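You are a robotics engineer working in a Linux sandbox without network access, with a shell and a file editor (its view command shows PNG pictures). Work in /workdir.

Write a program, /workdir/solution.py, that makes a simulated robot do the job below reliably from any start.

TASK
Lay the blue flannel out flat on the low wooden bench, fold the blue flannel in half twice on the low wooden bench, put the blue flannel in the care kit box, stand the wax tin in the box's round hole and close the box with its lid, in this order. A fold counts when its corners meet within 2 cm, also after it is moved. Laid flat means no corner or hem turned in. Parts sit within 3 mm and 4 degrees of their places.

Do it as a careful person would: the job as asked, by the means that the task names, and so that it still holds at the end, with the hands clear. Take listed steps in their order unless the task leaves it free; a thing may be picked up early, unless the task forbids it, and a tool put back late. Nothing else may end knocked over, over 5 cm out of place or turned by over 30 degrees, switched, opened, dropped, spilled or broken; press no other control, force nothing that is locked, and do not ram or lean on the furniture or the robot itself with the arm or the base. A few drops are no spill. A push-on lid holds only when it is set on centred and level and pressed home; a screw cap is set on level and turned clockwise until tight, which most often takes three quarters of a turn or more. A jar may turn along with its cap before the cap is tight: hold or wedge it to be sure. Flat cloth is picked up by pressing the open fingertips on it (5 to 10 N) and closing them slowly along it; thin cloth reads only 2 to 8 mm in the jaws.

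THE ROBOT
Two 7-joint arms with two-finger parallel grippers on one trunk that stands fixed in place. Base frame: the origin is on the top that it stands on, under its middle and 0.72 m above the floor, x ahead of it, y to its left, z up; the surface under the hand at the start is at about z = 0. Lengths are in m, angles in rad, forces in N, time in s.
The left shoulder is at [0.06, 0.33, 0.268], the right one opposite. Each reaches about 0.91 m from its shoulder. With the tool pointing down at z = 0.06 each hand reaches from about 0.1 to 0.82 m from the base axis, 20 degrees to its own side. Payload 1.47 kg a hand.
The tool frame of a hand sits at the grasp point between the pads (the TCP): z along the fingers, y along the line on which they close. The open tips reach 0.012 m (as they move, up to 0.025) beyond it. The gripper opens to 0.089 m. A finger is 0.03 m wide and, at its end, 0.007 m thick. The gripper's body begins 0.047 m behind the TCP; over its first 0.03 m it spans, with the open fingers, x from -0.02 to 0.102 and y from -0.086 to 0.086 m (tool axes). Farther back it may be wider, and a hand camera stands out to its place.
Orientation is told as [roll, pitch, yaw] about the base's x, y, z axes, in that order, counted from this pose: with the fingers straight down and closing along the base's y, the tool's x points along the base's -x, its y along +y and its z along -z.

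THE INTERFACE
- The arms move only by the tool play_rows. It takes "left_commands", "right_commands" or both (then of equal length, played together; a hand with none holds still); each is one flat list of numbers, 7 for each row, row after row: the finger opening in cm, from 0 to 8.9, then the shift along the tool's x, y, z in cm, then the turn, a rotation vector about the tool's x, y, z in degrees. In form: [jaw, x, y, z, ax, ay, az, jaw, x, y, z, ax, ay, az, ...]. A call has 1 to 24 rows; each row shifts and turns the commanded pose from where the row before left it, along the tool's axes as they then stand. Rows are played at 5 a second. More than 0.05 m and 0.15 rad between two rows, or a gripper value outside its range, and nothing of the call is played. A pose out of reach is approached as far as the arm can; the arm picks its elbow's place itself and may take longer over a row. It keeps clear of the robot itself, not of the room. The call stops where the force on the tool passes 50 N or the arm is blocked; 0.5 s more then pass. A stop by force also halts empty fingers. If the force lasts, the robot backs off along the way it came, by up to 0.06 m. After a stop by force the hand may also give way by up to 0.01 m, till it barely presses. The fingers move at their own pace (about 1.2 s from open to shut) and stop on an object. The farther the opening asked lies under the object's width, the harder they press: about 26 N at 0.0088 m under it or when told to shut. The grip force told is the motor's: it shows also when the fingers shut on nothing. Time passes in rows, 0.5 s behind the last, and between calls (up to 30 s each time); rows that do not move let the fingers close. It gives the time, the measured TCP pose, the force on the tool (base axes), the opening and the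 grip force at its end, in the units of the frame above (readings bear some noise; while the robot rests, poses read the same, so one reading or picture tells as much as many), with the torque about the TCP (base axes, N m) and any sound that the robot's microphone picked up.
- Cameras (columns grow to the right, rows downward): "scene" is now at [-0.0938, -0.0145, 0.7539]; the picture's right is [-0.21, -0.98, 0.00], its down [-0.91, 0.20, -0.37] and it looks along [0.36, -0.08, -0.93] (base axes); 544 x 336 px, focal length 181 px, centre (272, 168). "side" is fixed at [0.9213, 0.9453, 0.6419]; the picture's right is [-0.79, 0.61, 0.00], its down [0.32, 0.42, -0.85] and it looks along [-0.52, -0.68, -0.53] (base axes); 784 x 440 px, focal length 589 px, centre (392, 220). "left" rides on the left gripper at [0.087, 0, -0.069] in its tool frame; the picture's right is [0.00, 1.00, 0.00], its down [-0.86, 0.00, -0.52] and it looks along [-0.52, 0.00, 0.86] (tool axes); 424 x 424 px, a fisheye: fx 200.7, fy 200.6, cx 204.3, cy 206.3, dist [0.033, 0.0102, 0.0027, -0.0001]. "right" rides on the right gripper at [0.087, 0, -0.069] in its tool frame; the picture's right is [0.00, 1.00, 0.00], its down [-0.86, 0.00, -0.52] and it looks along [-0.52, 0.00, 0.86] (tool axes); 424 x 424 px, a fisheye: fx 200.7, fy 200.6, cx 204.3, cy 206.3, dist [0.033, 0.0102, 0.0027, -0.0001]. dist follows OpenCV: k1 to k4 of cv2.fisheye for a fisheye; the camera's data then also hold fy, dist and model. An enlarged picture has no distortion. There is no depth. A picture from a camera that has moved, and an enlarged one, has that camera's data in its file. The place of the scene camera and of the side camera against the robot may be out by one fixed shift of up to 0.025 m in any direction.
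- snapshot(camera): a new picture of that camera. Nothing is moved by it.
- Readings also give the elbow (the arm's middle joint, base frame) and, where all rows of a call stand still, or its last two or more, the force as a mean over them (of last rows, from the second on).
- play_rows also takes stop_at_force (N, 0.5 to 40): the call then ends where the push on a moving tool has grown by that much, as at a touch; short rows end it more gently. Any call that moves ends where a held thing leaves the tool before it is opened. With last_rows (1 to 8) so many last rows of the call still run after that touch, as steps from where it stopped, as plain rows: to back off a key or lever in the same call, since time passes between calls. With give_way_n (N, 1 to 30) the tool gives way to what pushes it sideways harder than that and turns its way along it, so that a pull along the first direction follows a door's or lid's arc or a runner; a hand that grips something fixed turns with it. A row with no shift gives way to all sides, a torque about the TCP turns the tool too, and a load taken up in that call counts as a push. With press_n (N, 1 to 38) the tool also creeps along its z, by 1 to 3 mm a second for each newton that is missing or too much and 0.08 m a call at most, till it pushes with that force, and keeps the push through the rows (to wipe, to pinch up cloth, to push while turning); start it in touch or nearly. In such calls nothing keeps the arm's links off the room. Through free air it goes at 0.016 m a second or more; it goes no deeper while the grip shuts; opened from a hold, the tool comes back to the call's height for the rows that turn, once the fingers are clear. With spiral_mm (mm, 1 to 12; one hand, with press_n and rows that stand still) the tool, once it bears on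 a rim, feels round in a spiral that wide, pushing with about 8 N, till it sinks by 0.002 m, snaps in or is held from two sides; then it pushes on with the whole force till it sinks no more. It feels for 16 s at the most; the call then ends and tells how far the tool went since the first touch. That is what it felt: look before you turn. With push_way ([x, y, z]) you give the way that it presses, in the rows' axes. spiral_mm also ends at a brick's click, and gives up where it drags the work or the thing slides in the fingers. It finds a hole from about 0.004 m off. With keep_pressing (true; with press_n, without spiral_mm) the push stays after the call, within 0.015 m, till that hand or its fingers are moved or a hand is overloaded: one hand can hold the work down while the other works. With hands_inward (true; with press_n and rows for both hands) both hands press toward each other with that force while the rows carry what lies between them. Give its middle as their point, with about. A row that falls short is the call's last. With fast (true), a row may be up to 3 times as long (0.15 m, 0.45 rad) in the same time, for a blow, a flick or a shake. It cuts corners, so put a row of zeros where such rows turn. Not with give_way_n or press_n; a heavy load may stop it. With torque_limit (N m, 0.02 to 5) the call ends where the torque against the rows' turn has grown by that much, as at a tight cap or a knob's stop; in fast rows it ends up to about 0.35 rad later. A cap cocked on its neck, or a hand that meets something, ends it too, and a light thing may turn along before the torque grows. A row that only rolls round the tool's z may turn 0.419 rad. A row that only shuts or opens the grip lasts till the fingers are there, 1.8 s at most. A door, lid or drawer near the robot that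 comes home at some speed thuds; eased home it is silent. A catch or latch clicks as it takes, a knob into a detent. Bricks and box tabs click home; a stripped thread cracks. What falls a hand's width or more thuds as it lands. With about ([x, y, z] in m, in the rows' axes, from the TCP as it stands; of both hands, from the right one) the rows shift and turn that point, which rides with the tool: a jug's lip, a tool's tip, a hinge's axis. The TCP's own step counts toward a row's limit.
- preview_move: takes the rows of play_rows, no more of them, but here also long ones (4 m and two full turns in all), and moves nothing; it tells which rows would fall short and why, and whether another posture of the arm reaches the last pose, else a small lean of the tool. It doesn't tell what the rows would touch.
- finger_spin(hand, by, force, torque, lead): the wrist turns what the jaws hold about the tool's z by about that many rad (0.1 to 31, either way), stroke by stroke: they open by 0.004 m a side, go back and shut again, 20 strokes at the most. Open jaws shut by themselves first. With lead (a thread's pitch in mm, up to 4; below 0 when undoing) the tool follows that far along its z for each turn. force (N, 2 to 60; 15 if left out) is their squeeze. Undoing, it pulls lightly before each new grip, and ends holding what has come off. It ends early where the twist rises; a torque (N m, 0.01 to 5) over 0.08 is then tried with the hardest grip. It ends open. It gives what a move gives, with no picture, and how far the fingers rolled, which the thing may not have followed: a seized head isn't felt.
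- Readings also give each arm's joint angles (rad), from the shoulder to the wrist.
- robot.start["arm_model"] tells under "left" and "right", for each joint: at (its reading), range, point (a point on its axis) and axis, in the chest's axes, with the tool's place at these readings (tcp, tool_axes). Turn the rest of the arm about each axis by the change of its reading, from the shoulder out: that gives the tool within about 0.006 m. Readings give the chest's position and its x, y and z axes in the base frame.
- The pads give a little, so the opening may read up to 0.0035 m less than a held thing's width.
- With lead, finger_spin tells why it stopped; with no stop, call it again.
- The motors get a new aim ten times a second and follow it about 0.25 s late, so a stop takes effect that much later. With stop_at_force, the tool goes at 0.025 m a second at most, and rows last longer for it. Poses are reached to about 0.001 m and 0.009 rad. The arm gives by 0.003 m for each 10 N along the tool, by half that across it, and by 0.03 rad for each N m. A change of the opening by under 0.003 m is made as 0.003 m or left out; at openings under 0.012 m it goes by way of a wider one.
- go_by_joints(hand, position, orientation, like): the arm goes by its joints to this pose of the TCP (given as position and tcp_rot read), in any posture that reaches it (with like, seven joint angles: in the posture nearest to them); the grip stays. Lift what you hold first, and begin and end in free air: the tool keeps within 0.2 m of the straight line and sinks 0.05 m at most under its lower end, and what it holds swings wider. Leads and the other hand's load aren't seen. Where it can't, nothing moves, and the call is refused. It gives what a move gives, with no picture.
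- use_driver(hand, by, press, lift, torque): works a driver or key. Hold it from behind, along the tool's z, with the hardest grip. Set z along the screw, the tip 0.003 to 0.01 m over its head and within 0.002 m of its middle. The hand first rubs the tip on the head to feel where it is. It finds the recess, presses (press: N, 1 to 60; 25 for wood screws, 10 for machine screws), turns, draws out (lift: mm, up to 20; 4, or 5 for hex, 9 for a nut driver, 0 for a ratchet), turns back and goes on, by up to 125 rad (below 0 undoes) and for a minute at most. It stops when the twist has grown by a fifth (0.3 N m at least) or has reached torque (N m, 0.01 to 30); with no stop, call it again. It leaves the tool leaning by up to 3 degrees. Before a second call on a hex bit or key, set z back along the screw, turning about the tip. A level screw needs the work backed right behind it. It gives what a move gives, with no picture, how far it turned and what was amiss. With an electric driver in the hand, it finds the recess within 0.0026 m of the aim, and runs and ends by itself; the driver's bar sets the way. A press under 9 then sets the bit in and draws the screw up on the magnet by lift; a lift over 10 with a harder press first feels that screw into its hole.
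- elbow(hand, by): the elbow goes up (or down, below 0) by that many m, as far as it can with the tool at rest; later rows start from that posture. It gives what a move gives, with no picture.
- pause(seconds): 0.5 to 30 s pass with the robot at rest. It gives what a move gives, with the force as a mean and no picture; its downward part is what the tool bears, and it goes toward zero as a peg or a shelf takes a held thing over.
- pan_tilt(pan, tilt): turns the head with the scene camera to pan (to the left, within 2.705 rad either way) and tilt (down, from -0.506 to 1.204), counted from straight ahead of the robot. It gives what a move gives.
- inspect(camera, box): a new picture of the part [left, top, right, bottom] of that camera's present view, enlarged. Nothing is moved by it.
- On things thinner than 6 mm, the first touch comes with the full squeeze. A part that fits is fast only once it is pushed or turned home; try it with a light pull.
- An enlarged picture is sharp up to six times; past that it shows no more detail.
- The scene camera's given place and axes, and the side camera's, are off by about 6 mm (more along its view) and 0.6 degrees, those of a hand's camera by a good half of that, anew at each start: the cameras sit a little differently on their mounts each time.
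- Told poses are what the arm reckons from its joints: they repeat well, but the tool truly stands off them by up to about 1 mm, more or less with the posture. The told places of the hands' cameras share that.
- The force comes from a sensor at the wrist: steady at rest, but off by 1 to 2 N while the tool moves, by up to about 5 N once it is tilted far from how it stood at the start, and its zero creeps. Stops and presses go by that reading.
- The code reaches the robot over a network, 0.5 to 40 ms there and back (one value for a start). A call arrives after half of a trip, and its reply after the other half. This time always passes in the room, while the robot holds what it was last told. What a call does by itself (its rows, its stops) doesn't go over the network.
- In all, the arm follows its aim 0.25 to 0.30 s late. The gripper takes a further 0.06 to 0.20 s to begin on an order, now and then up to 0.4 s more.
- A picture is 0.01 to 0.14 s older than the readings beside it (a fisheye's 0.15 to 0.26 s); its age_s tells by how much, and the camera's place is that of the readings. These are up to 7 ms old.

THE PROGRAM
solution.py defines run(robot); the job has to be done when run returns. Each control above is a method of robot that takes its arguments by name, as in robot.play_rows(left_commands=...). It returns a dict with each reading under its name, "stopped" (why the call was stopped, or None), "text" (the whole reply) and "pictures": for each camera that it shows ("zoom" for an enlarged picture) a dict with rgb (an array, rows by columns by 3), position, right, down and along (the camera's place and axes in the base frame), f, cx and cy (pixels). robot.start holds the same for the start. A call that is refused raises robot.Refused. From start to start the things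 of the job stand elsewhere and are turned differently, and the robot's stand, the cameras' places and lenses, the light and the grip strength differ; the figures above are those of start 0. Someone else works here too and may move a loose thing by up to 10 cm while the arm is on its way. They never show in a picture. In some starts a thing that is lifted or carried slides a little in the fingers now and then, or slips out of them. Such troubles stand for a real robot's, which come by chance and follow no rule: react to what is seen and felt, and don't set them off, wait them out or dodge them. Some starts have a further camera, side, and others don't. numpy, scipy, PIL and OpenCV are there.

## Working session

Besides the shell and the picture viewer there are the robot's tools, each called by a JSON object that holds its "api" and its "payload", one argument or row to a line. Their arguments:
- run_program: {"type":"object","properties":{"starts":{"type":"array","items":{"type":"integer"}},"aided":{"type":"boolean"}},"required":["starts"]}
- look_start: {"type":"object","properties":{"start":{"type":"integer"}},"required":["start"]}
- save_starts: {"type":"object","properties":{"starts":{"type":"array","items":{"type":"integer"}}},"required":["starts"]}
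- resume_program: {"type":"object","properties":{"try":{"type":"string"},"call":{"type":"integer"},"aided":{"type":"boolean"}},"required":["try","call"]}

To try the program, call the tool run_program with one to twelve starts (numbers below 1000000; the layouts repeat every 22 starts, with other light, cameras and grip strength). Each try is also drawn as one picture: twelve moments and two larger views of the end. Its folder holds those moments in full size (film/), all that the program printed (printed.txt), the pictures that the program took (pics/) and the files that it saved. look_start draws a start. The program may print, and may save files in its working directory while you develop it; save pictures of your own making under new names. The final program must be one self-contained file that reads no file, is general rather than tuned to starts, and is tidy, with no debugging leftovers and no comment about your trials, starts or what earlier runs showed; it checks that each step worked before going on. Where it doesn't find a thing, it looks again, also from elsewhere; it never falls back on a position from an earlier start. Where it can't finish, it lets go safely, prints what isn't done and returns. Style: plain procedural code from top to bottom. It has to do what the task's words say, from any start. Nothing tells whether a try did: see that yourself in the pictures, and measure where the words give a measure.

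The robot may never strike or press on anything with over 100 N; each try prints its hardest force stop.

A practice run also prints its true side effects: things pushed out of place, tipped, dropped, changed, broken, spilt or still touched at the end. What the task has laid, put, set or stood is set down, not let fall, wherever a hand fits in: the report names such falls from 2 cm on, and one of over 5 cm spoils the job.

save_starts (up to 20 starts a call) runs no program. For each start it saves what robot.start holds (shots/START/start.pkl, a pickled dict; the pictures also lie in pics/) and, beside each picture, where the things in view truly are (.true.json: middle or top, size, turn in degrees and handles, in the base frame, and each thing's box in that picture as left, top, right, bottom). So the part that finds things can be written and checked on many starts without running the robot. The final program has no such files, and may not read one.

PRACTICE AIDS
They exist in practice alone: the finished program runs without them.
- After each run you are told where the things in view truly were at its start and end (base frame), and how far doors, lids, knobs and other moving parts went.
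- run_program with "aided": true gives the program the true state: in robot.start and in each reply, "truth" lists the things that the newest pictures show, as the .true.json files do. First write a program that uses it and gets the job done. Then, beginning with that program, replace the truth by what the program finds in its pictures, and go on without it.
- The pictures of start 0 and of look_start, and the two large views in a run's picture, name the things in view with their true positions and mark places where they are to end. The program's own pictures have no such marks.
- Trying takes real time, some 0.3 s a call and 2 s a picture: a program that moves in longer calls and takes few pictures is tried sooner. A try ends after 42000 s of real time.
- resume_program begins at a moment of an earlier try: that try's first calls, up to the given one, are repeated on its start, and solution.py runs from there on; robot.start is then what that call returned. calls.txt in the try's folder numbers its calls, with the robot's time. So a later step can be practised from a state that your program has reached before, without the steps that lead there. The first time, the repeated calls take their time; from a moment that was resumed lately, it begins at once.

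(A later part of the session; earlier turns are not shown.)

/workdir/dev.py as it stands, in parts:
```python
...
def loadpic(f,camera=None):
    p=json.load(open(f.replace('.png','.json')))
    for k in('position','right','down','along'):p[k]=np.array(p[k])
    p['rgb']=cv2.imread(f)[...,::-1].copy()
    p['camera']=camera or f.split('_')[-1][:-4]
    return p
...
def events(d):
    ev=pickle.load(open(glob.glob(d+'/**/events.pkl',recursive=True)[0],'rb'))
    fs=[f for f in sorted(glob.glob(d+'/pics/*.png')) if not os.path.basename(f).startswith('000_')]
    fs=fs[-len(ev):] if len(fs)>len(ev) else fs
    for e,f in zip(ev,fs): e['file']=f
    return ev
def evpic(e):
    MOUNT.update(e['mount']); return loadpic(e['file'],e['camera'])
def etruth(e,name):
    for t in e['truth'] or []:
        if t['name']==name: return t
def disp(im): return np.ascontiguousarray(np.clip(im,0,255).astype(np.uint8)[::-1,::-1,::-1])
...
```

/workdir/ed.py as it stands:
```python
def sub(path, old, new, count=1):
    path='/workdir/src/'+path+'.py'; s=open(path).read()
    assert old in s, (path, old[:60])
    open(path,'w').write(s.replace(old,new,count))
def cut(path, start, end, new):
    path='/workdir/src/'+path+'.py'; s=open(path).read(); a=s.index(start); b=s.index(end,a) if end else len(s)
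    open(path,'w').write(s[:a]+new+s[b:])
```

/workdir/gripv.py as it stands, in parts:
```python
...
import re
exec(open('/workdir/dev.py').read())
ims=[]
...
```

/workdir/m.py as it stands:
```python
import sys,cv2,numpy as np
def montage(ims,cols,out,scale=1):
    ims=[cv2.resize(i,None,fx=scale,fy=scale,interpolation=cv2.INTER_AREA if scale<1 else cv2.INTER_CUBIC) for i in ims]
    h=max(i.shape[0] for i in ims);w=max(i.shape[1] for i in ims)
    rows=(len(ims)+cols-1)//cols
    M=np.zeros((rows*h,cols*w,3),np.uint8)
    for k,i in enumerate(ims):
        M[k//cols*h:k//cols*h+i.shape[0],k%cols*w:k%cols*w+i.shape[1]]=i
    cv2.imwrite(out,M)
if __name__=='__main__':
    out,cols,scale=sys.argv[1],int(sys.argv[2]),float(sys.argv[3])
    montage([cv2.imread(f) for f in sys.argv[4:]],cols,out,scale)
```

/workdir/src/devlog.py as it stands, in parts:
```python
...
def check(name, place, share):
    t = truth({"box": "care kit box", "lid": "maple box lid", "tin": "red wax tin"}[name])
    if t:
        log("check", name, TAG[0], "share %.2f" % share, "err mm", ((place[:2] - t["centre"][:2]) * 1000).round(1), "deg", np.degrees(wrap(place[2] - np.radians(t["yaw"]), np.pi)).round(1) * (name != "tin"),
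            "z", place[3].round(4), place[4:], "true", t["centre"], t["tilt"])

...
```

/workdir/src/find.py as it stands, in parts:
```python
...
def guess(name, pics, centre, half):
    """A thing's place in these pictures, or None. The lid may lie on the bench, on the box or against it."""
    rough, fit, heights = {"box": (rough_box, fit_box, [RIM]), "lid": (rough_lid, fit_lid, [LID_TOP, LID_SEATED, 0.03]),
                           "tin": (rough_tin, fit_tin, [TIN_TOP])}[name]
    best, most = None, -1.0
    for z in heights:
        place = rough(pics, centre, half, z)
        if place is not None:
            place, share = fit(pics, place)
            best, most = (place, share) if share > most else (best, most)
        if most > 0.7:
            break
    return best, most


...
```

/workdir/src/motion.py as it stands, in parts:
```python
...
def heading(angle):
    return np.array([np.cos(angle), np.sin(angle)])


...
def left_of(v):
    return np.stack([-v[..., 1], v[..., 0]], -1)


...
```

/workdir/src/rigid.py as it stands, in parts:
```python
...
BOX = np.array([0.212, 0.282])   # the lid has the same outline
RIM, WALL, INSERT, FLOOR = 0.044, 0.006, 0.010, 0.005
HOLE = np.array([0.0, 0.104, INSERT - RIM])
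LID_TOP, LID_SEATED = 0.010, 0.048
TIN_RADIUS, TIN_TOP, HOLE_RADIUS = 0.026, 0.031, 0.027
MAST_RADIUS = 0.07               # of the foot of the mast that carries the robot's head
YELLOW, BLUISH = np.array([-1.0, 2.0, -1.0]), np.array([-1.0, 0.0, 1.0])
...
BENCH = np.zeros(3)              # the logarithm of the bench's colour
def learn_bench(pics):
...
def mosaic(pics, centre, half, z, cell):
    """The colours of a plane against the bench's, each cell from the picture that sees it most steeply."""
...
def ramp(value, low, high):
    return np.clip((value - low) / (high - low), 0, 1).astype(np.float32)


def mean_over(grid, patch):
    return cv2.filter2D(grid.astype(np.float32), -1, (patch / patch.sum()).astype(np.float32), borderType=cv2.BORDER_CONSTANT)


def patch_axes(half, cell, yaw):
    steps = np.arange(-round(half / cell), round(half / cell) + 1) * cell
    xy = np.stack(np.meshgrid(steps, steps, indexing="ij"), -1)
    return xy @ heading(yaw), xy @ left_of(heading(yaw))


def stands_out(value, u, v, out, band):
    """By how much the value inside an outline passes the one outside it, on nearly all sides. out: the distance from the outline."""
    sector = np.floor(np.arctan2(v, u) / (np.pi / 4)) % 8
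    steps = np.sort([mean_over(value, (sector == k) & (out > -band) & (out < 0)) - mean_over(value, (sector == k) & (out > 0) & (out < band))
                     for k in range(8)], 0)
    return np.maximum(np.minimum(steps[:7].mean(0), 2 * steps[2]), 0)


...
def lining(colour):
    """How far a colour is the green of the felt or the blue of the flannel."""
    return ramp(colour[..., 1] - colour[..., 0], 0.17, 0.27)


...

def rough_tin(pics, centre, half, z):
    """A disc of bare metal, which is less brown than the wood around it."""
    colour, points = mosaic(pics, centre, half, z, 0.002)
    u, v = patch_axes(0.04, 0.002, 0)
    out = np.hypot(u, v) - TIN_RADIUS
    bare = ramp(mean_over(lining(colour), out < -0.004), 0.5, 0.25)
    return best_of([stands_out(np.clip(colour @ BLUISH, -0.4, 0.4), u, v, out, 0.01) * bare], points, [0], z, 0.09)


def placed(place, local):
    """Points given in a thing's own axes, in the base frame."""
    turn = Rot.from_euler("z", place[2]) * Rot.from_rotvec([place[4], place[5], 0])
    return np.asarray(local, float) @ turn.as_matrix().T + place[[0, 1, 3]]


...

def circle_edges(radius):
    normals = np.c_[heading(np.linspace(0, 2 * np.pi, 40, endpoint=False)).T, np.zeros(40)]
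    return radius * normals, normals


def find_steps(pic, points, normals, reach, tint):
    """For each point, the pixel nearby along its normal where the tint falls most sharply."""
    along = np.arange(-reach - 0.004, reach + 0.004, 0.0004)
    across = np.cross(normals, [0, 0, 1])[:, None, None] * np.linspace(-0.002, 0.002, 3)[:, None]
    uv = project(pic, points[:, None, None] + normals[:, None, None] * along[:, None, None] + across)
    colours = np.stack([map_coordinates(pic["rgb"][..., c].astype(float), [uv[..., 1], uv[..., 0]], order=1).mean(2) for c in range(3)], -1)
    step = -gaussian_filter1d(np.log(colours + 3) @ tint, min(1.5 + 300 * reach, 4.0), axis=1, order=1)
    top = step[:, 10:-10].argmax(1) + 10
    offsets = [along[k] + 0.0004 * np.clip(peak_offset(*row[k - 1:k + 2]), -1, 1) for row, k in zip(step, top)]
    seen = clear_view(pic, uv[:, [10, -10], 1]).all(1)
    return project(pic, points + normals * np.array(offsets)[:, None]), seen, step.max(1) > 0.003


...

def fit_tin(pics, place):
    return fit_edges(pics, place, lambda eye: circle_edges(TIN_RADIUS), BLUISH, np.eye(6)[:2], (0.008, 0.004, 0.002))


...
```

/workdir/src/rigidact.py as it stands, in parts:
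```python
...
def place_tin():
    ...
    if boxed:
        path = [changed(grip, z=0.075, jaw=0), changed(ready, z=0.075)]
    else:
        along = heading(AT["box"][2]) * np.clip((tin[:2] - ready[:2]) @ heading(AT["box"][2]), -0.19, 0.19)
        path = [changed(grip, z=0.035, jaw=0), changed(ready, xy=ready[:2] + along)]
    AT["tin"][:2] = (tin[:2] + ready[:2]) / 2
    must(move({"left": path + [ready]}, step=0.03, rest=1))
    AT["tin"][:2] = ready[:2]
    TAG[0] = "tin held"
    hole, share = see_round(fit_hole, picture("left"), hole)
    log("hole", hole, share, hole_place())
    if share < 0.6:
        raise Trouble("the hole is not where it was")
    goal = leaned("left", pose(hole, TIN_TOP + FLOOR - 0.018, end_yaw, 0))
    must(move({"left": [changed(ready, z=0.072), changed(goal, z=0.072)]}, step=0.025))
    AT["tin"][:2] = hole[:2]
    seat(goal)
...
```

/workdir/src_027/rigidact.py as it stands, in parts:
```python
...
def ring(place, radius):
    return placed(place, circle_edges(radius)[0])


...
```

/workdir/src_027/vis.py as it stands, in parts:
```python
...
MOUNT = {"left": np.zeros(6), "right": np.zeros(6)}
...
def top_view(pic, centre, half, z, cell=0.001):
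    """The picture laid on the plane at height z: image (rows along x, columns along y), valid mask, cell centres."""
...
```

View /tmp/a.png

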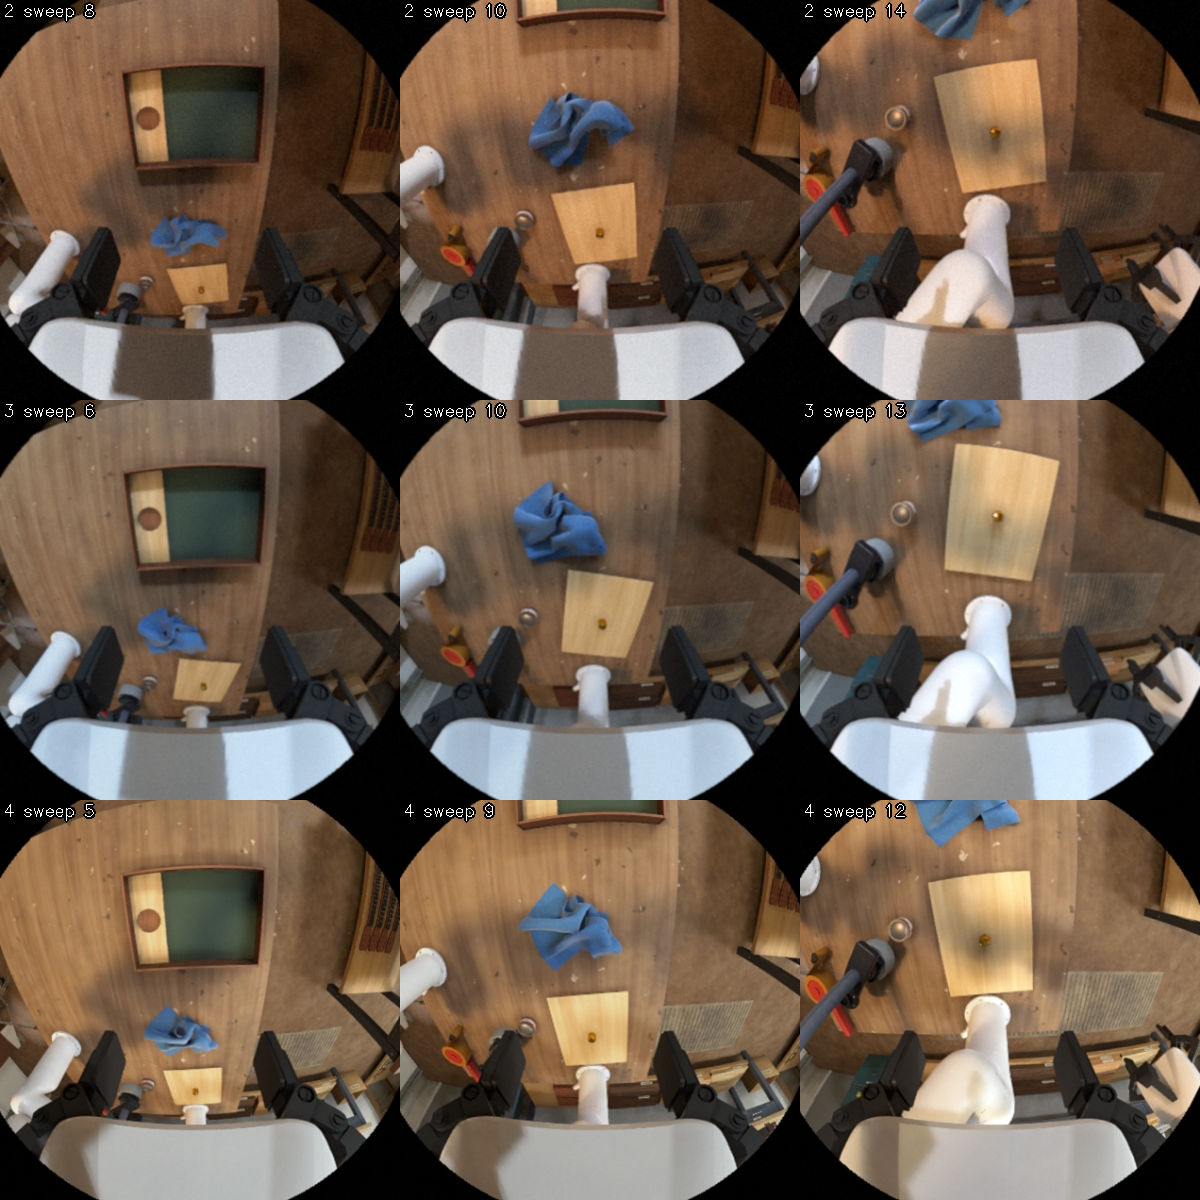

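```bash
cd /workdir && for s in 0 1 4 5 6 7 10 11; do echo == $s; grep -E "\] strip|work place" runs/028_start$s/log.txt | head -3 | cut -c1-200;  grep -E "seen 1" runs/028_start$s/log.txt | head -1 | cut -c1-220; done; grep -A12 "fell short left" runs/028_start5/log.txt | head -14 | cut -c1-400
```

```text
== 0
[  41.7   141] work place [0.36 0.08] [0.7071 0.7071] room 0.049667435554537495 arms 0.029933126937824267
[  65.7   392] work place [0.36 0.08] [0.7071 0.7071] room 0.049667435554537495 arms 0.029933126937824267
[ 134.9  1088] strip 1 [0.38 0.04] 108.0 [0.0352 0.0241 0.0218]
[ 173.3  1430] seen 1 true [[0.488, -0.076, 0.014], [0.392, 0.204, 0.003], [0.389, 0.208, 0.001], [0.466, -0.064, 0.001]] 0.51 0.015
== 1
[  44.6   154] work place [0.38 0.16] [0.7071 0.7071] room 0.027126690544169274 arms 0.04908354430854234
[  68.1   369] work place [0.38 0.16] [0.7071 0.7071] room 0.027126690544169274 arms 0.04908354430854234
[ 128.4   928] strip 1 [0.42 0.06] 107.0 [0.0022 0.0432 0.0048]
[ 170.2  1282] seen 1 true [[0.529, -0.058, 0.009], [0.437, 0.221, 0.006], [0.439, 0.228, 0.005], [0.523, -0.055, 0.005]] 0.52 0.012
== 4
[  41.0   134] work place [0.36 0.15] [0.7071 0.7071] room 0.046545950734707534 arms 0.05009974817415269
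[  63.4   337] work place [0.36 0.15] [0.7071 0.7071] room 0.046545950734707534 arms 0.05009974817415269
[ 145.7   987] strip 1 [0.46 0.07] 8.0 [0.0064 0.0107 0.0041]
[ 185.7  1320] seen 1 true [[0.321, -0.018, 0.008], [0.615, 0.022, 0.005], [0.622, 0.025, 0.004], [0.327, -0.014, 0.005]] 0.52 0.01
== 5
[  42.1   139] work place [0.36 0.12] [0.7071 0.7071] room 0.02246204903507827 arms 0.049939497732989
[  71.9   411] work place [0.36 0.12] [0.7071 0.7071] room 0.02246204903507827 arms 0.049939497732989
[ 160.1  1123] strip 1 [0.4  0.05] 109.0 [-0.003   0.0327  0.0168]
[ 224.7  1598] seen 1 true [[0.525, -0.067, 0.011], [0.429, 0.214, 0.009], [0.426, 0.216, 0.004], [0.52, -0.061, 0.001]] 0.52 0.012
== 6
[  43.0   149] work place [0.38 0.17] [0.7071 0.7071] room 0.023040781480751154 arms 0.04758983775893688
[  74.8   503] work place [0.38 0.17] [0.7071 0.7071] room 0.023040781480751154 arms 0.04758983775893688
[ 169.7  1252] work place [0.42 0.13] [0.7071 0.7071] room 0.018440601031622022 arms 0.01582709847224606
[ 335.3  2319] seen 1 true [[0.259, 0.096, 0.002], [0.54, 0.195, 0.001], [0.541, 0.205, 0.004], [0.261, 0.104, 0.005]] 0.51 0.014
== 7
[  41.0   140] work place [0.36 0.14] [0.7071 0.7071] room 0.058898240947457804 arms 0.05000853628870178
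[  70.4   454] work place [0.36 0.14] [0.7071 0.7071] room 0.058898240947457804 arms 0.05000853628870178
[ 170.0  1205] work place [0.42 0.08] [0.7071 0.7071] room 0.058767107730978596 arms 0.047421217522849834
[ 279.9  1926] seen 1 true [[0.242, 0.074, 0.001], [0.534, 0.128, 0.001], [0.537, 0.14, 0.001], [0.258, 0.072, 0.015]] 0.51 0.015
== 10
[  42.0   140] work place [0.33 0.14] [0.7071 0.7071] room 0.02570538718384499 arms 0.02000948473357239
[  42.0   141] work place [0.45 0.03] [0.7071 0.7071] room 0.021402902544575386 arms 0.05901623037442627
[  81.5   475] work place [0.45 0.03] [0.7071 0.7071] room 0.021402902544575386 arms 0.05901623037442627
[ 207.4  1420] seen 1 true [[0.528, 0.151, 0.005], [0.526, 0.154, 0.006], [0.238, 0.079, 0.007], [0.241, 0.077, 0.005]] 0.52 0.012
== 11
[  43.4   140] work place [0.38 0.17] [0.7071 0.7071] room 0.015108466835910744 arms 0.04758983775893688
[  68.2   371] work place [0.38 0.17] [0.7071 0.7071] room 0.015108466835910744 arms 0.04758983775893688
[ 127.6   899] strip 1 [0.44 0.05] 104.0 [-0.0077  0.0547 -0.0076]
[ 166.1  1221] seen 1 true [[0.25, 0.098, 0.001], [0.526, 0.199, 0.001], [0.529, 0.209, 0.001], [0.255, 0.099, 0.003]] 0.52 0.011
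[ 192.9  1416] fell short left [ 0.2927  0.1574  0.009  -1.2342  0.1156 -0.3304  0.    ] clock: 192.9
left_position: [0.3002, 0.1604, 0.039]
left_tcp_rot: [0.353, 0.002, -1.232]
left_wrist_force: [0.2, -0.3, 0.1]
left_torque: [0.04, 0.03, 0.02]
left_grip_width: 0.0029
left_grasp_force: 3.8
left_joint angles: [-0.11, -0.314, 0.915, 2.995, -0.367, 0.202, 3.063]
left_elbow: [0.005, 0.2818, 0.5572]
left hand out of reach, approached as far as the arm can: row 15 (row 15: the arm would meet the robot's body; short by 0.003 m and 0.0 rad)
right_position: [0.3877, -0.0994, 0.038]
right_tcp_rot: [0.355, 0.0, -1.238]
right_wrist_force: [0.0, 0.2, 0.1]
--
```

```bash
cd /workdir && cat > /tmp/t.py <<'E'
exec(open('/workdir/dev.py').read())
log=lambda *a:None
from scipy.ndimage import maximum_filter
for s in range(12):
    ev=events(f'runs/028_start{s}')
    sw=[e for e in ev if e['tag']=='sweep'][:3]; su=[e for e in ev if e['tag']=='survey'][:4]
    MOUNT.update([e for e in ev if e['mount']['left'].any()][0]['mount'])
    pics=[loadpic(e['file'],'left') for e in sw]; learn_bench(pics)
    t=[etruth(e,'red wax tin') for e in sw if etruth(e,'red wax tin')][0]['centre']
    colour,points=mosaic(pics,np.array([.45,.05]),.55,TIN_TOP,0.002)
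    u,v=patch_axes(0.04,0.002,0); out=np.hypot(u,v)-TIN_RADIUS
    bare=ramp(mean_over(lining(colour),out<-0.004),0.5,0.25)
    sc=stands_out(np.clip(colour@BLUISH,-.4,.4),u,v,out,0.01)*bare
    pk=np.argwhere((sc==maximum_filter(sc,15))&(sc>0.05)); pk=sorted(pk,key=lambda p:-sc[tuple(p)])[:5]
    row=[]
    for p in pk:
        pl,sh=fit_tin(pics,np.r_[points[tuple(p)][:2],0,TIN_TOP,0,0])
        row.append("%s%.2f/%.2f(%.2f,%.2f)"%('*' if np.linalg.norm(points[tuple(p)][:2]-t[:2])<.015 else '',sc[tuple(p)],sh,*points[tuple(p)][:2]))
    print(s,*row)
E
python3 /tmp/t.py
```

```text
0 *0.15/0.78(0.15,-0.09) 0.14/0.64(0.85,-0.33) 0.14/0.33(0.07,-0.28) 0.12/0.39(-0.07,0.27) 0.11/0.68(0.84,-0.17)
1 *0.17/0.97(0.13,-0.02) 0.13/0.32(0.06,-0.28) 0.12/0.53(0.64,0.36) 0.10/0.47(-0.08,0.31) 0.09/0.00(0.85,-0.33)
2 0.15/0.77(0.85,-0.32) *0.15/0.78(0.14,-0.01) 0.13/0.00(0.85,-0.34) 0.13/0.68(0.64,0.36) 0.12/0.56(0.70,0.06)
3 0.18/0.38(0.07,-0.28) 0.16/0.65(0.83,-0.14) *0.14/0.67(0.15,-0.01) 0.11/0.57(0.64,0.36) 0.10/0.54(0.56,-0.42)
4 0.16/0.60(0.84,-0.14) *0.14/0.85(0.12,-0.02) 0.13/0.28(0.07,-0.28) 0.10/0.60(0.65,0.36) 0.10/0.45(0.86,-0.31)
5 *0.17/0.88(0.09,-0.04) 0.12/0.65(0.61,0.33) 0.09/0.45(0.54,0.27) 0.09/0.00(0.85,-0.36) 0.08/0.35(-0.08,0.33)
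6 *0.19/0.70(0.16,-0.06) 0.14/0.00(0.07,-0.28) 0.11/0.50(0.85,-0.28) 0.11/0.00(-0.08,0.27) 0.10/0.57(0.68,0.33)
7 *0.15/0.80(0.13,-0.03) 0.14/0.55(0.65,0.36) 0.13/0.56(0.83,-0.14) 0.10/0.35(-0.08,0.31) 0.09/0.38(0.58,0.30)
8 *0.16/0.90(0.13,-0.04) 0.13/0.00(0.07,-0.27) 0.12/0.60(0.64,0.36) 0.10/0.50(-0.08,0.31) 0.10/0.42(0.70,0.06)
9 *0.14/0.83(0.14,-0.01) 0.13/0.37(0.07,-0.28) 0.11/0.34(0.84,-0.28) 0.10/0.47(0.85,-0.29) 0.10/0.66(0.83,-0.15)
10 *0.18/0.75(0.13,-0.09) 0.14/0.28(0.07,-0.28) 0.13/0.00(0.85,-0.34) 0.12/0.30(-0.08,0.25) 0.10/0.65(0.65,0.29)
11 *0.15/0.85(0.13,-0.03) 0.13/0.00(0.05,-0.28) 0.13/0.57(0.65,0.36) 0.11/0.65(0.84,-0.15) 0.11/0.00(0.86,-0.36)
```

```bash
cd /workdir && cat > /tmp/t.py <<'E'
exec(open('/workdir/dev.py').read())
log=lambda *a:None
from scipy.ndimage import maximum_filter
ims=[]
def roundness(value,r):
    disc=r<0.036; mean=mean_over(value,disc)
    rings=[(r>=a)&(r<a+0.004) for a in np.arange(0,0.036,0.004)]
    return sum(ring.sum()*(mean_over(value,ring)-mean)**2 for ring in rings)/disc.sum()/(mean_over(value**2,disc)-mean**2+1e-3)
for s in range(12):
    ev=events(f'runs/028_start{s}')
    sw=[e for e in ev if e['tag']=='sweep'][:3]; su=[e for e in ev if e['tag']=='survey'][:4]
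    MOUNT.update([e for e in ev if e['mount']['left'].any()][0]['mount'])
    pics=[loadpic(e['file'],'left') for e in sw]; learn_bench(pics)
    t=[etruth(e,'red wax tin') for e in sw if etruth(e,'red wax tin')][0]['centre']
    colour,points=mosaic(pics,np.array([.45,.05]),.55,TIN_TOP,0.002)
    u,v=patch_axes(0.04,0.002,0); out=np.hypot(u,v)-TIN_RADIUS
    bare=ramp(mean_over(lining(colour),out<-0.004),0.5,0.25)
    s0=stands_out(np.clip(colour@BLUISH,-.4,.4),u,v,out,0.01)*bare
    r1=roundness(colour@BLUISH,np.hypot(u,v)); r2=roundness(colour.mean(2),np.hypot(u,v))
    sc=s0*np.sqrt(r1.clip(0))
    pk=np.argwhere((sc==maximum_filter(sc,15))&(sc>0.02)); pk=sorted(pk,key=lambda p:-sc[tuple(p)])[:4]
    row=[]
    for p in pk:
        p=tuple(p)
        row.append("%s%.3f/%.2f/%.2f(%.2f,%.2f)"%('*' if np.linalg.norm(points[p][:2]-t[:2])<.015 else '',sc[p],r1[p],r2[p],*points[p][:2]))
    print(s,*row)
    c,_=mosaic(pics,np.array(t[:2]),.06,TIN_TOP,0.001); ims.append(cv2.resize(disp(np.exp(c+BENCH)),(200,200)))
montage(ims,6,'/tmp/a.png',1)
E
python3 /tmp/t.py
```

```text
0 *0.108/0.50/0.24(0.15,-0.09) 0.068/0.24/0.03(0.85,-0.33) 0.063/0.22/0.27(0.06,-0.29) 0.052/0.19/0.01(-0.07,0.27)
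1 *0.121/0.53/0.20(0.13,-0.02) 0.069/0.34/0.36(0.64,0.36) 0.060/0.22/0.20(0.06,-0.28) 0.047/0.25/0.10(0.85,-0.33)
2 *0.079/0.30/0.31(0.14,-0.01) 0.071/0.31/0.32(0.64,0.36) 0.070/0.22/0.02(0.85,-0.32) 0.069/0.31/0.29(0.70,0.06)
3 0.099/0.40/0.18(0.83,-0.14) *0.089/0.42/0.23(0.15,-0.01) 0.087/0.23/0.27(0.07,-0.28) 0.062/0.33/0.32(0.64,0.36)
4 0.094/0.34/0.05(0.84,-0.14) *0.090/0.43/0.39(0.12,-0.03) 0.058/0.32/0.29(0.65,0.36) 0.056/0.17/0.25(0.07,-0.28)
5 *0.110/0.42/0.09(0.09,-0.04) 0.064/0.29/0.33(0.61,0.33) 0.043/0.28/0.08(-0.08,0.33) 0.041/0.22/0.16(0.54,0.27)
6 *0.155/0.70/0.16(0.16,-0.06) 0.065/0.21/0.20(0.07,-0.28) 0.052/0.28/0.35(0.68,0.33) 0.051/0.22/0.23(-0.08,0.27)
7 *0.094/0.41/0.28(0.13,-0.02) 0.081/0.34/0.36(0.65,0.36) 0.056/0.20/0.27(0.83,-0.13) 0.043/0.39/0.19(0.07,-0.04)
8 *0.117/0.55/0.16(0.13,-0.04) 0.067/0.32/0.36(0.64,0.36) 0.060/0.21/0.23(0.07,-0.27) 0.055/0.40/0.39(0.83,-0.14)
9 *0.082/0.36/0.36(0.14,-0.01) 0.051/0.16/0.25(0.07,-0.28) 0.048/0.35/0.11(-0.02,0.20) 0.043/0.16/0.01(0.84,-0.28)
10 *0.131/0.59/0.24(0.13,-0.08) 0.066/0.24/0.25(0.06,-0.29) 0.063/0.25/0.15(0.85,-0.34) 0.060/0.27/0.16(-0.08,0.25)
11 *0.108/0.51/0.34(0.13,-0.03) 0.073/0.33/0.31(0.65,0.36) 0.059/0.20/0.25(0.05,-0.28) 0.052/0.22/0.02(0.84,-0.15)
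```

View /tmp/a.png

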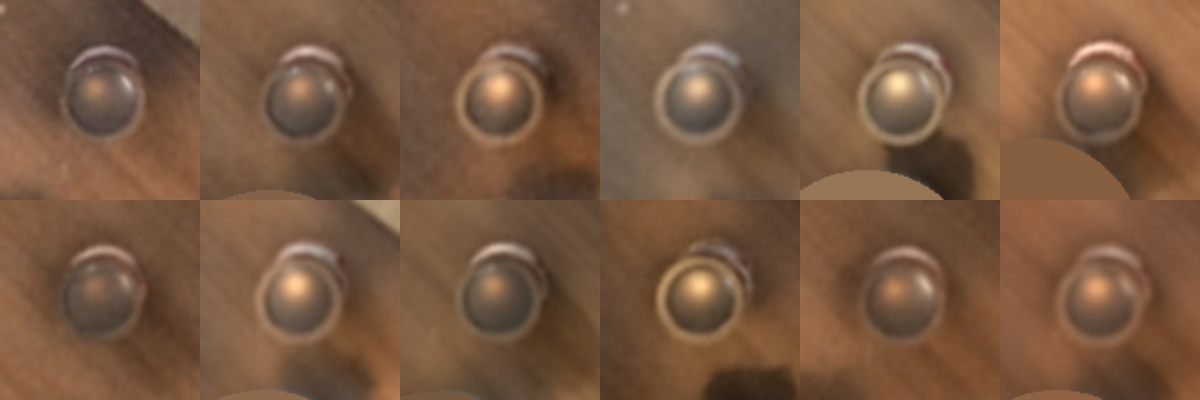

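```bash
cd /workdir && cat > /tmp/t.py <<'E'
exec(open('/workdir/dev.py').read())
log=lambda *a:None
from scipy.ndimage import maximum_filter
def ringed(value,u,v):
    slope=cv2.Sobel(value,-1,0,1)+1j*cv2.Sobel(value,-1,1,0)
    twice=slope**2/(np.abs(slope)**2+0.04)
    r,a=np.hypot(u,v),np.arctan2(v,u)
    parts=[]
    for k in range(4):
        band=(r>0.013)&(r<0.028)&(np.floor(a/(np.pi/2))%4==k)
        parts.append(sum(cv2.filter2D(g.astype(np.float32),-1,(band*w/band.sum()).astype(np.float32)) for g,w in((twice.real,np.cos(2*a)),(twice.imag,np.sin(2*a)))))
    return np.sort(parts,0)[:2].mean(0).clip(0)
for s in range(12):
    ev=events(f'runs/028_start{s}')
    sw=[e for e in ev if e['tag']=='sweep'][:3]; su=[e for e in ev if e['tag']=='survey'][:4]
    MOUNT.update([e for e in ev if e['mount']['left'].any()][0]['mount'])
    pics=[loadpic(e['file'],'left') for e in sw]; learn_bench(pics)
    t=[etruth(e,'red wax tin') for e in sw if etruth(e,'red wax tin')][0]['centre']
    colour,points=mosaic(pics,np.array([.45,.05]),.55,TIN_TOP,0.002)
    u,v=patch_axes(0.04,0.002,0); out=np.hypot(u,v)-TIN_RADIUS
    bare=ramp(mean_over(lining(colour),out<-0.004),0.5,0.25)
    s0=stands_out(np.clip(colour@BLUISH,-.4,.4),u,v,out,0.01)*bare
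    r1=ringed(colour.mean(2),u,v)
    sc=s0*r1
    pk=np.argwhere((sc==maximum_filter(sc,15))&(sc>0.002)); pk=sorted(pk,key=lambda p:-sc[tuple(p)])[:4]
    row=[]
    for p in pk:
        p=tuple(p)
        row.append("%s%.3f/%.2f/%.2f(%.2f,%.2f)"%('*' if np.linalg.norm(points[p][:2]-t[:2])<.015 else '',sc[p],r1[p],s0[p],*points[p][:2]))
    print(s,*row,'err',((points[tuple(pk[0])][:2]-t[:2])*1000).round())
E
python3 /tmp/t.py
```

```text
0 *0.060/0.41/0.15(0.15,-0.09) 0.015/0.20/0.08(0.65,0.29) 0.009/0.07/0.13(0.06,-0.28) 0.006/0.10/0.06(0.56,0.21) err [ 3. -3.]
1 *0.075/0.44/0.17(0.13,-0.02) 0.013/0.14/0.09(0.65,0.35) 0.011/0.09/0.12(0.06,-0.28) 0.006/0.08/0.07(0.58,0.30) err [ 5. -5.]
2 *0.067/0.46/0.15(0.14,-0.01) 0.014/0.12/0.11(0.64,0.36) 0.011/0.19/0.06(0.13,-0.36) 0.009/0.09/0.10(0.06,-0.28) err [ 8. -4.]
3 *0.053/0.37/0.14(0.15,-0.01) 0.016/0.11/0.14(0.07,-0.28) 0.015/0.16/0.09(0.65,0.36) 0.009/0.07/0.13(0.83,-0.14) err [ 8. -4.]
4 *0.069/0.53/0.13(0.11,-0.02) 0.013/0.12/0.11(0.06,-0.28) 0.012/0.14/0.09(0.65,0.36) 0.011/0.08/0.14(0.84,-0.14) err [-1. -1.]
5 *0.072/0.45/0.16(0.09,-0.04) 0.016/0.16/0.10(0.61,0.33) 0.005/0.15/0.04(0.74,-0.35) 0.004/0.07/0.06(0.07,-0.27) err [-0. -0.]
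6 *0.065/0.36/0.18(0.16,-0.06) 0.011/0.15/0.07(0.68,0.32) 0.009/0.06/0.14(0.07,-0.28) 0.004/0.16/0.03(0.74,-0.14) err [ 6. -3.]
7 *0.069/0.45/0.15(0.13,-0.03) 0.021/0.16/0.13(0.65,0.36) 0.009/0.19/0.05(0.14,-0.36) 0.006/0.05/0.13(0.83,-0.14) err [ 9. -3.]
8 *0.073/0.45/0.16(0.13,-0.04) 0.017/0.18/0.10(0.65,0.36) 0.008/0.06/0.13(0.07,-0.27) 0.006/0.14/0.04(0.36,0.04) err [ 8. -1.]
9 *0.071/0.57/0.13(0.13,-0.01) 0.010/0.12/0.08(0.65,0.36) 0.010/0.15/0.06(0.83,-0.14) 0.007/0.16/0.04(0.13,-0.37) err [-1. -0.]
10 *0.074/0.46/0.16(0.14,-0.09) 0.015/0.18/0.09(0.65,0.29) 0.010/0.17/0.06(0.75,-0.37) 0.010/0.08/0.13(0.05,-0.28) err [ 7. -3.]
11 *0.067/0.44/0.15(0.13,-0.03) 0.014/0.14/0.10(0.65,0.36) 0.008/0.06/0.13(0.05,-0.28) 0.006/0.09/0.06(-0.08,0.31) err [ 5. -3.]
```

```bash
cd /workdir && cat > /tmp/t.py <<'E'
exec(open('/workdir/dev.py').read())
log=lambda *a:None
def ringed(colour,cell,radii,wide):
    u,v=patch_axes(0.032,cell,0); r,a=np.hypot(u,v),np.arctan2(v,u)
    slope=cv2.Sobel(colour,-1,0,1)+1j*cv2.Sobel(colour,-1,1,0)
    twice=(slope**2).sum(2)/((np.abs(slope)**2).sum(2)+0.12)
    band=sum(np.exp(-((r-q)/wide)**2) for q in radii)
    return sum(cv2.filter2D(g.astype(np.float32),-1,(band*w/band.sum()).astype(np.float32)) for g,w in((twice.real,np.cos(2*a)),(twice.imag,np.sin(2*a))))
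ims=[]
for s in range(12):
    ev=events(f'runs/028_start{s}')
    sw=[e for e in ev if e['tag']=='sweep'][:3]
    learn_bench([loadpic(e['file'],'left') for e in sw])
    row=[]
    for k,e in enumerate(ev):
        t=etruth(e,'red wax tin')
        if t and (e['tag']=='tin' or e['tag']=='round' and ev[k-1]['tag']=='tin' or e['tag']=='tin held') and t['tilt']<3:
            pic=evpic(e); c=np.array(t['centre']); z=c[2]+0.015
            if np.linalg.norm(pic['position'][:2]-c[:2])>.1: continue
            image,valid,points=top_view(pic,c+[.003,-.002,0],0.05,z,0.0005)
            col=np.log(cv2.GaussianBlur(image,(0,0),1.0)+3)
            sc=ringed(col,0.0005,(0.0205,0.026),0.001); sc[:70]=sc[-70:]=0; sc[:,:70]=sc[:,-70:]=0
            p=np.unravel_index(sc.argmax(),sc.shape)
            row.append("%s%s%.2f"%(e['tag'][0]+e['tag'][-1],((points[p][:2]-c[:2])*1000).round(1),sc[p]))
            if len(row)<=3 and s in(0,1,7,9): ims.append(cv2.resize(disp(image),(200,200)))
    print(s,*row[:9])
montage(ims,6,'/tmp/a.png',1)
E
python3 /tmp/t.py
```

```text
0 tn[-1.3 -1.3]0.49 rd[-1.3 -1.3]0.54 td[-1.2  0.7]0.63 tn[-0.8  0.2]0.59 rd[-0.8 -0.2]0.63
1 td[-2.8  2.2]0.65 tn[-1.8  1.2]0.70 rd[-1.8  0.7]0.70 td[-2.8  1.7]0.61 tn[-2.2 -0.3]0.74 rd[-2.2 -0.3]0.72 td[-3.8  2.7]0.56 tn[-1.8  0.2]0.74 rd[-1.8  0.2]0.73
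2
3
4
5 tn[-1.3  1.2]0.66 rd[-1.3  1.2]0.71 tn[-0.8  0.7]0.67 rd[-0.8  0.7]0.70
6 tn[ 0.3 -0.3]0.49 rd[-0.8  0.7]0.57 tn[0.3 0.2]0.80 tn[ 0.3 -0.2]0.67 rd[ 0.3 -0.2]0.68 tn[0.7 0.3]0.83 rd[0.7 0.3]0.83 td[-0.8  1.7]0.67 tn[0.2 0.7]0.67
7 td[-0.2  1.2]0.69 tn[-0.2  0.2]0.65 rd[-0.8  0.2]0.72
8 tn[-0.3  1.3]0.54 tn[-0.3  0.8]0.80 rd[-0.7  0.3]0.80 td[-1.2  3.2]0.70
9 td[-2.2  2.2]0.43 tn[-0.2  0.7]0.57 rd[-0.8  0.7]0.63
10 td[-2.2  2.2]0.57 tn[-1.2  0.7]0.63 rd[-1.2  0.7]0.62
11 td[-2.2  0.7]0.66 tn[-0.8 -0.7]0.57 rd[-1.2 -0.7]0.65 td[-2.2  0.7]0.62 tn[-0.8 -0.3]0.57 rd[-1.2 -0.3]0.63
```

View /tmp/a.png

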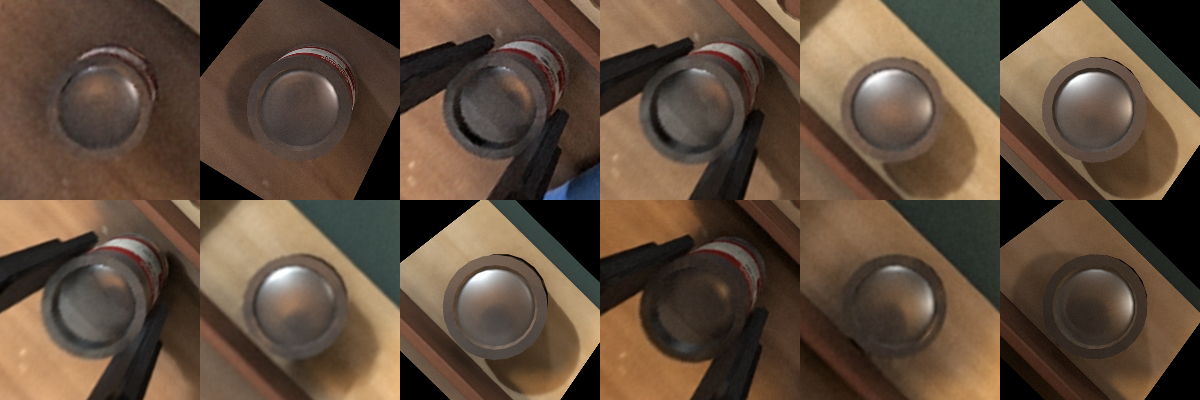

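```bash
cd /workdir && python3 - <<'E'
from ed import *
sub('rigid','RIM, WALL, INSERT, FLOOR = 0.044, 0.006, 0.010, 0.005','RIM, WALL, INSERT, FLOOR = 0.044, 0.006, 0.015, 0.005')
sub('rigid','HOLE = np.array([0.0, 0.104, INSERT - RIM])','HOLE = np.array([0.0, 0.1, INSERT - RIM])')
sub('rigid','TIN_RADIUS, TIN_TOP, HOLE_RADIUS = 0.026, 0.031, 0.027','TIN_RADIUS, TIN_TOP, HOLE_RADIUS = 0.026, 0.032, 0.027\nTIN_RINGS = (0.0205, TIN_RADIUS)')
cut('rigid','def rough_tin','def placed','''def ringed(colour, cell, radii):
    """For each cell, how well the edges around it run along circles of these radii, on all sides."""
    u, v = patch_axes(0.032, cell, 0)
    angle, ring = np.arctan2(v, u), sum(np.exp(-((np.hypot(u, v) - radius) / (2 * cell)) ** 2) for radius in radii)
    slope = cv2.Sobel(colour, -1, 0, 1) + 1j * cv2.Sobel(colour, -1, 1, 0)
    twice = (slope**2).sum(2) / ((np.abs(slope) ** 2).sum(2) + 0.12)
    quarters = [ring * (np.floor(angle / (np.pi / 2)) % 4 == k) for k in range(4)]
    scores = [sum(cv2.filter2D(part, -1, quarter * wave / quarter.sum()) for part, wave in ((twice.real, np.cos(2 * angle)), (twice.imag, np.sin(2 * angle))))
              for quarter in quarters]
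    return np.sort(scores, 0)[:3].mean(0)


def rough_tin(pics, centre, half, z):
    """A ringed disc of bare metal, which is less brown than the wood around it."""
    colour, points = mosaic(pics, centre, half, z, 0.002)
    u, v = patch_axes(0.04, 0.002, 0)
    metal = stands_out(np.clip(colour @ BLUISH, -0.4, 0.4), u, v, np.hypot(u, v) - TIN_RADIUS, 0.01)
    return best_of([ringed(colour, 0.002, TIN_RINGS) * ramp(metal, 0.02, 0.1)], points, [0], z, 0.25)


def fit_rings(pics, place, radii=TIN_RINGS, lifts=(0.0,)):
    """The middle of the tin's top or of the hole, within 2 cm of a place, and how plainly it shows."""
    best = place, 0.0
    for lift in lifts:
        image, _, points = top_view(min(pics, key=lambda pic: np.linalg.norm(pic["position"][:2] - place[:2])), place, 0.052, place[3] + lift, 0.0005)
        score = ringed(np.log(cv2.GaussianBlur(image, (0, 0), 1.0) + 3), 0.0005, radii)[64:-64, 64:-64]
        x, y, z = points[64:-64, 64:-64].reshape(-1, 3)[score.argmax()]
        best = max(best, (np.array([x, y, 0, z, 0, 0]), score.max() / 0.6), key=lambda found: found[1])
    return best


''')
cut('rigid','def circle_edges','def find_steps','')
cut('rigid','\n\ndef fit_tin',None,'')
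sub('find','(rough_tin, fit_tin, [TIN_TOP])','(rough_tin, fit_rings, [TIN_TOP])')
E
cat > /tmp/t.py <<'E'
exec(open('/workdir/dev.py').read())
log=lambda *a:None
from scipy.ndimage import maximum_filter
def best_of(scores,points,yaws,z,least):
    sc=scores[0]; pk=np.argwhere((sc==maximum_filter(sc,15))&(sc>0.02)); pk=sorted(pk,key=lambda p:-sc[tuple(p)])[:2]
    global txt; txt='/'.join('%.2f'%sc[tuple(p)] for p in pk); return np.r_[points[tuple(pk[0])][:2],0,z,0,0]
for s in range(12):
    ev=events(f'runs/028_start{s}')
    sw=[e for e in ev if e['tag']=='sweep'][:3]
    MOUNT.update([e for e in ev if e['mount']['left'].any()][0]['mount'])
    pics=[loadpic(e['file'],'left') for e in sw]; learn_bench(pics)
    t=[etruth(e,'red wax tin') for e in sw if etruth(e,'red wax tin')][0]['centre']
    p=rough_tin(pics,np.array([.45,.05]),.55,TIN_TOP); q,sh=fit_rings(pics,p)
    row=[txt,((q[:2]-t[:2])*1000).round(1),'%.2f'%sh]
    for k,e in enumerate(ev):
        t=etruth(e,'red wax tin')
        if t and e['tag'] in('tin','tin held') and t['tilt']<3:
            pic=evpic(e); c=np.array(t['centre'])
            if np.linalg.norm(pic['position'][:2]-c[:2])>.1: continue
            if e['tag']=='tin':
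                p=rough_tin([pic],c,.3,TIN_TOP); row.append('| '+txt)
            else:
                h=e['pose']['left']; q,sh=fit_rings([pic],np.r_[h[:2],0,h[2]+.019,0,0],lifts=np.arange(-.006,.0041,.002))
                row.append('| held%s z%.1f %.2f'%(((q[:2]-c[:2])*1000).round(1),1000*(q[3]-c[2]-.016),sh))
                b=etruth(e,'care kit box'); hole=np.array(b['centre'][:2])+.1*left_of(heading(np.radians(b['yaw'])))
                q,sh=fit_rings([pic],np.r_[hole+.004,0,INSERT,0,0],(HOLE_RADIUS,)); row.append('hole%s %.2f'%(((q[:2]-hole)*1000).round(1),sh))
    print(s,*row[:11])
E
python3 /tmp/t.py
```

```text
0 0.55/0.17 [ 0.7 -1.3] 0.78 | 0.56/0.07 | held[-1.5  0.8] z-1.4 0.97 hole[-0.2 -0.2] 1.24 | 0.55/0.22
1 0.53/0.19 [ 0.7 -4.2] 0.83 | held[-1.9  1.2] z-0.1 1.09 hole[-1.2  1.8] 1.22 | 0.65/0.24 | held[-2.  1.] z-0.3 1.03 hole[-1.2  0.8] 1.10 | 0.65/0.30 | held[-2.3  1.2] z0.2 0.96 hole[-1.2  0.3] 1.16
2 0.59/0.19 [-0.8  0.2] 1.05
3 0.54/0.17 [-0.3  0.7] 0.91
4 0.66/0.22 [-0.8 -0.8] 1.03
5 0.56/0.17 [ 2.2 -2.3] 0.91 | 0.58/0.08 | 0.58/0.09
6 0.47/0.15 [ 2.2 -2.3] 0.64 | 0.60 | 0.65 | 0.51/0.08 | 0.67 | held[-0.5  1.1] z-0.2 1.08 hole[0.2 0.8] 1.06 | 0.65/0.24
7 0.54/0.26 [-0.3  0.8] 0.88 | held[0.3 0.2] z0.0 1.11 hole[0.2 1.3] 1.12 | 0.58/0.20
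8 0.56/0.20 [ 2.7 -3.3] 0.85 | 0.59/0.06 | 0.58/0.10 | held[-1.4  3.5] z-1.5 1.09 hole[-0.2  2.8] 0.81
9 0.67/0.16 [ 0.2 -0.3] 1.19 | held[-0.7  0.3] z0.9 0.62 hole[0.2 1.3] 1.17 | 0.44/0.16
10 0.57/0.21 [-1.3 -0.8] 0.72 | held[-1.3  1. ] z-0.1 0.99 hole[-0.8  0.8] 1.15 | 0.61/0.22
11 0.55/0.18 [-0.3 -0.3] 0.70 | held[-0.8 -0.4] z0.5 1.01 hole[-1.2  0.3] 1.11 | 0.50/0.24 | held[-1.4 -0.1] z0.1 1.00 hole[-2.2  0.3] 0.92 | 0.51/0.26
```

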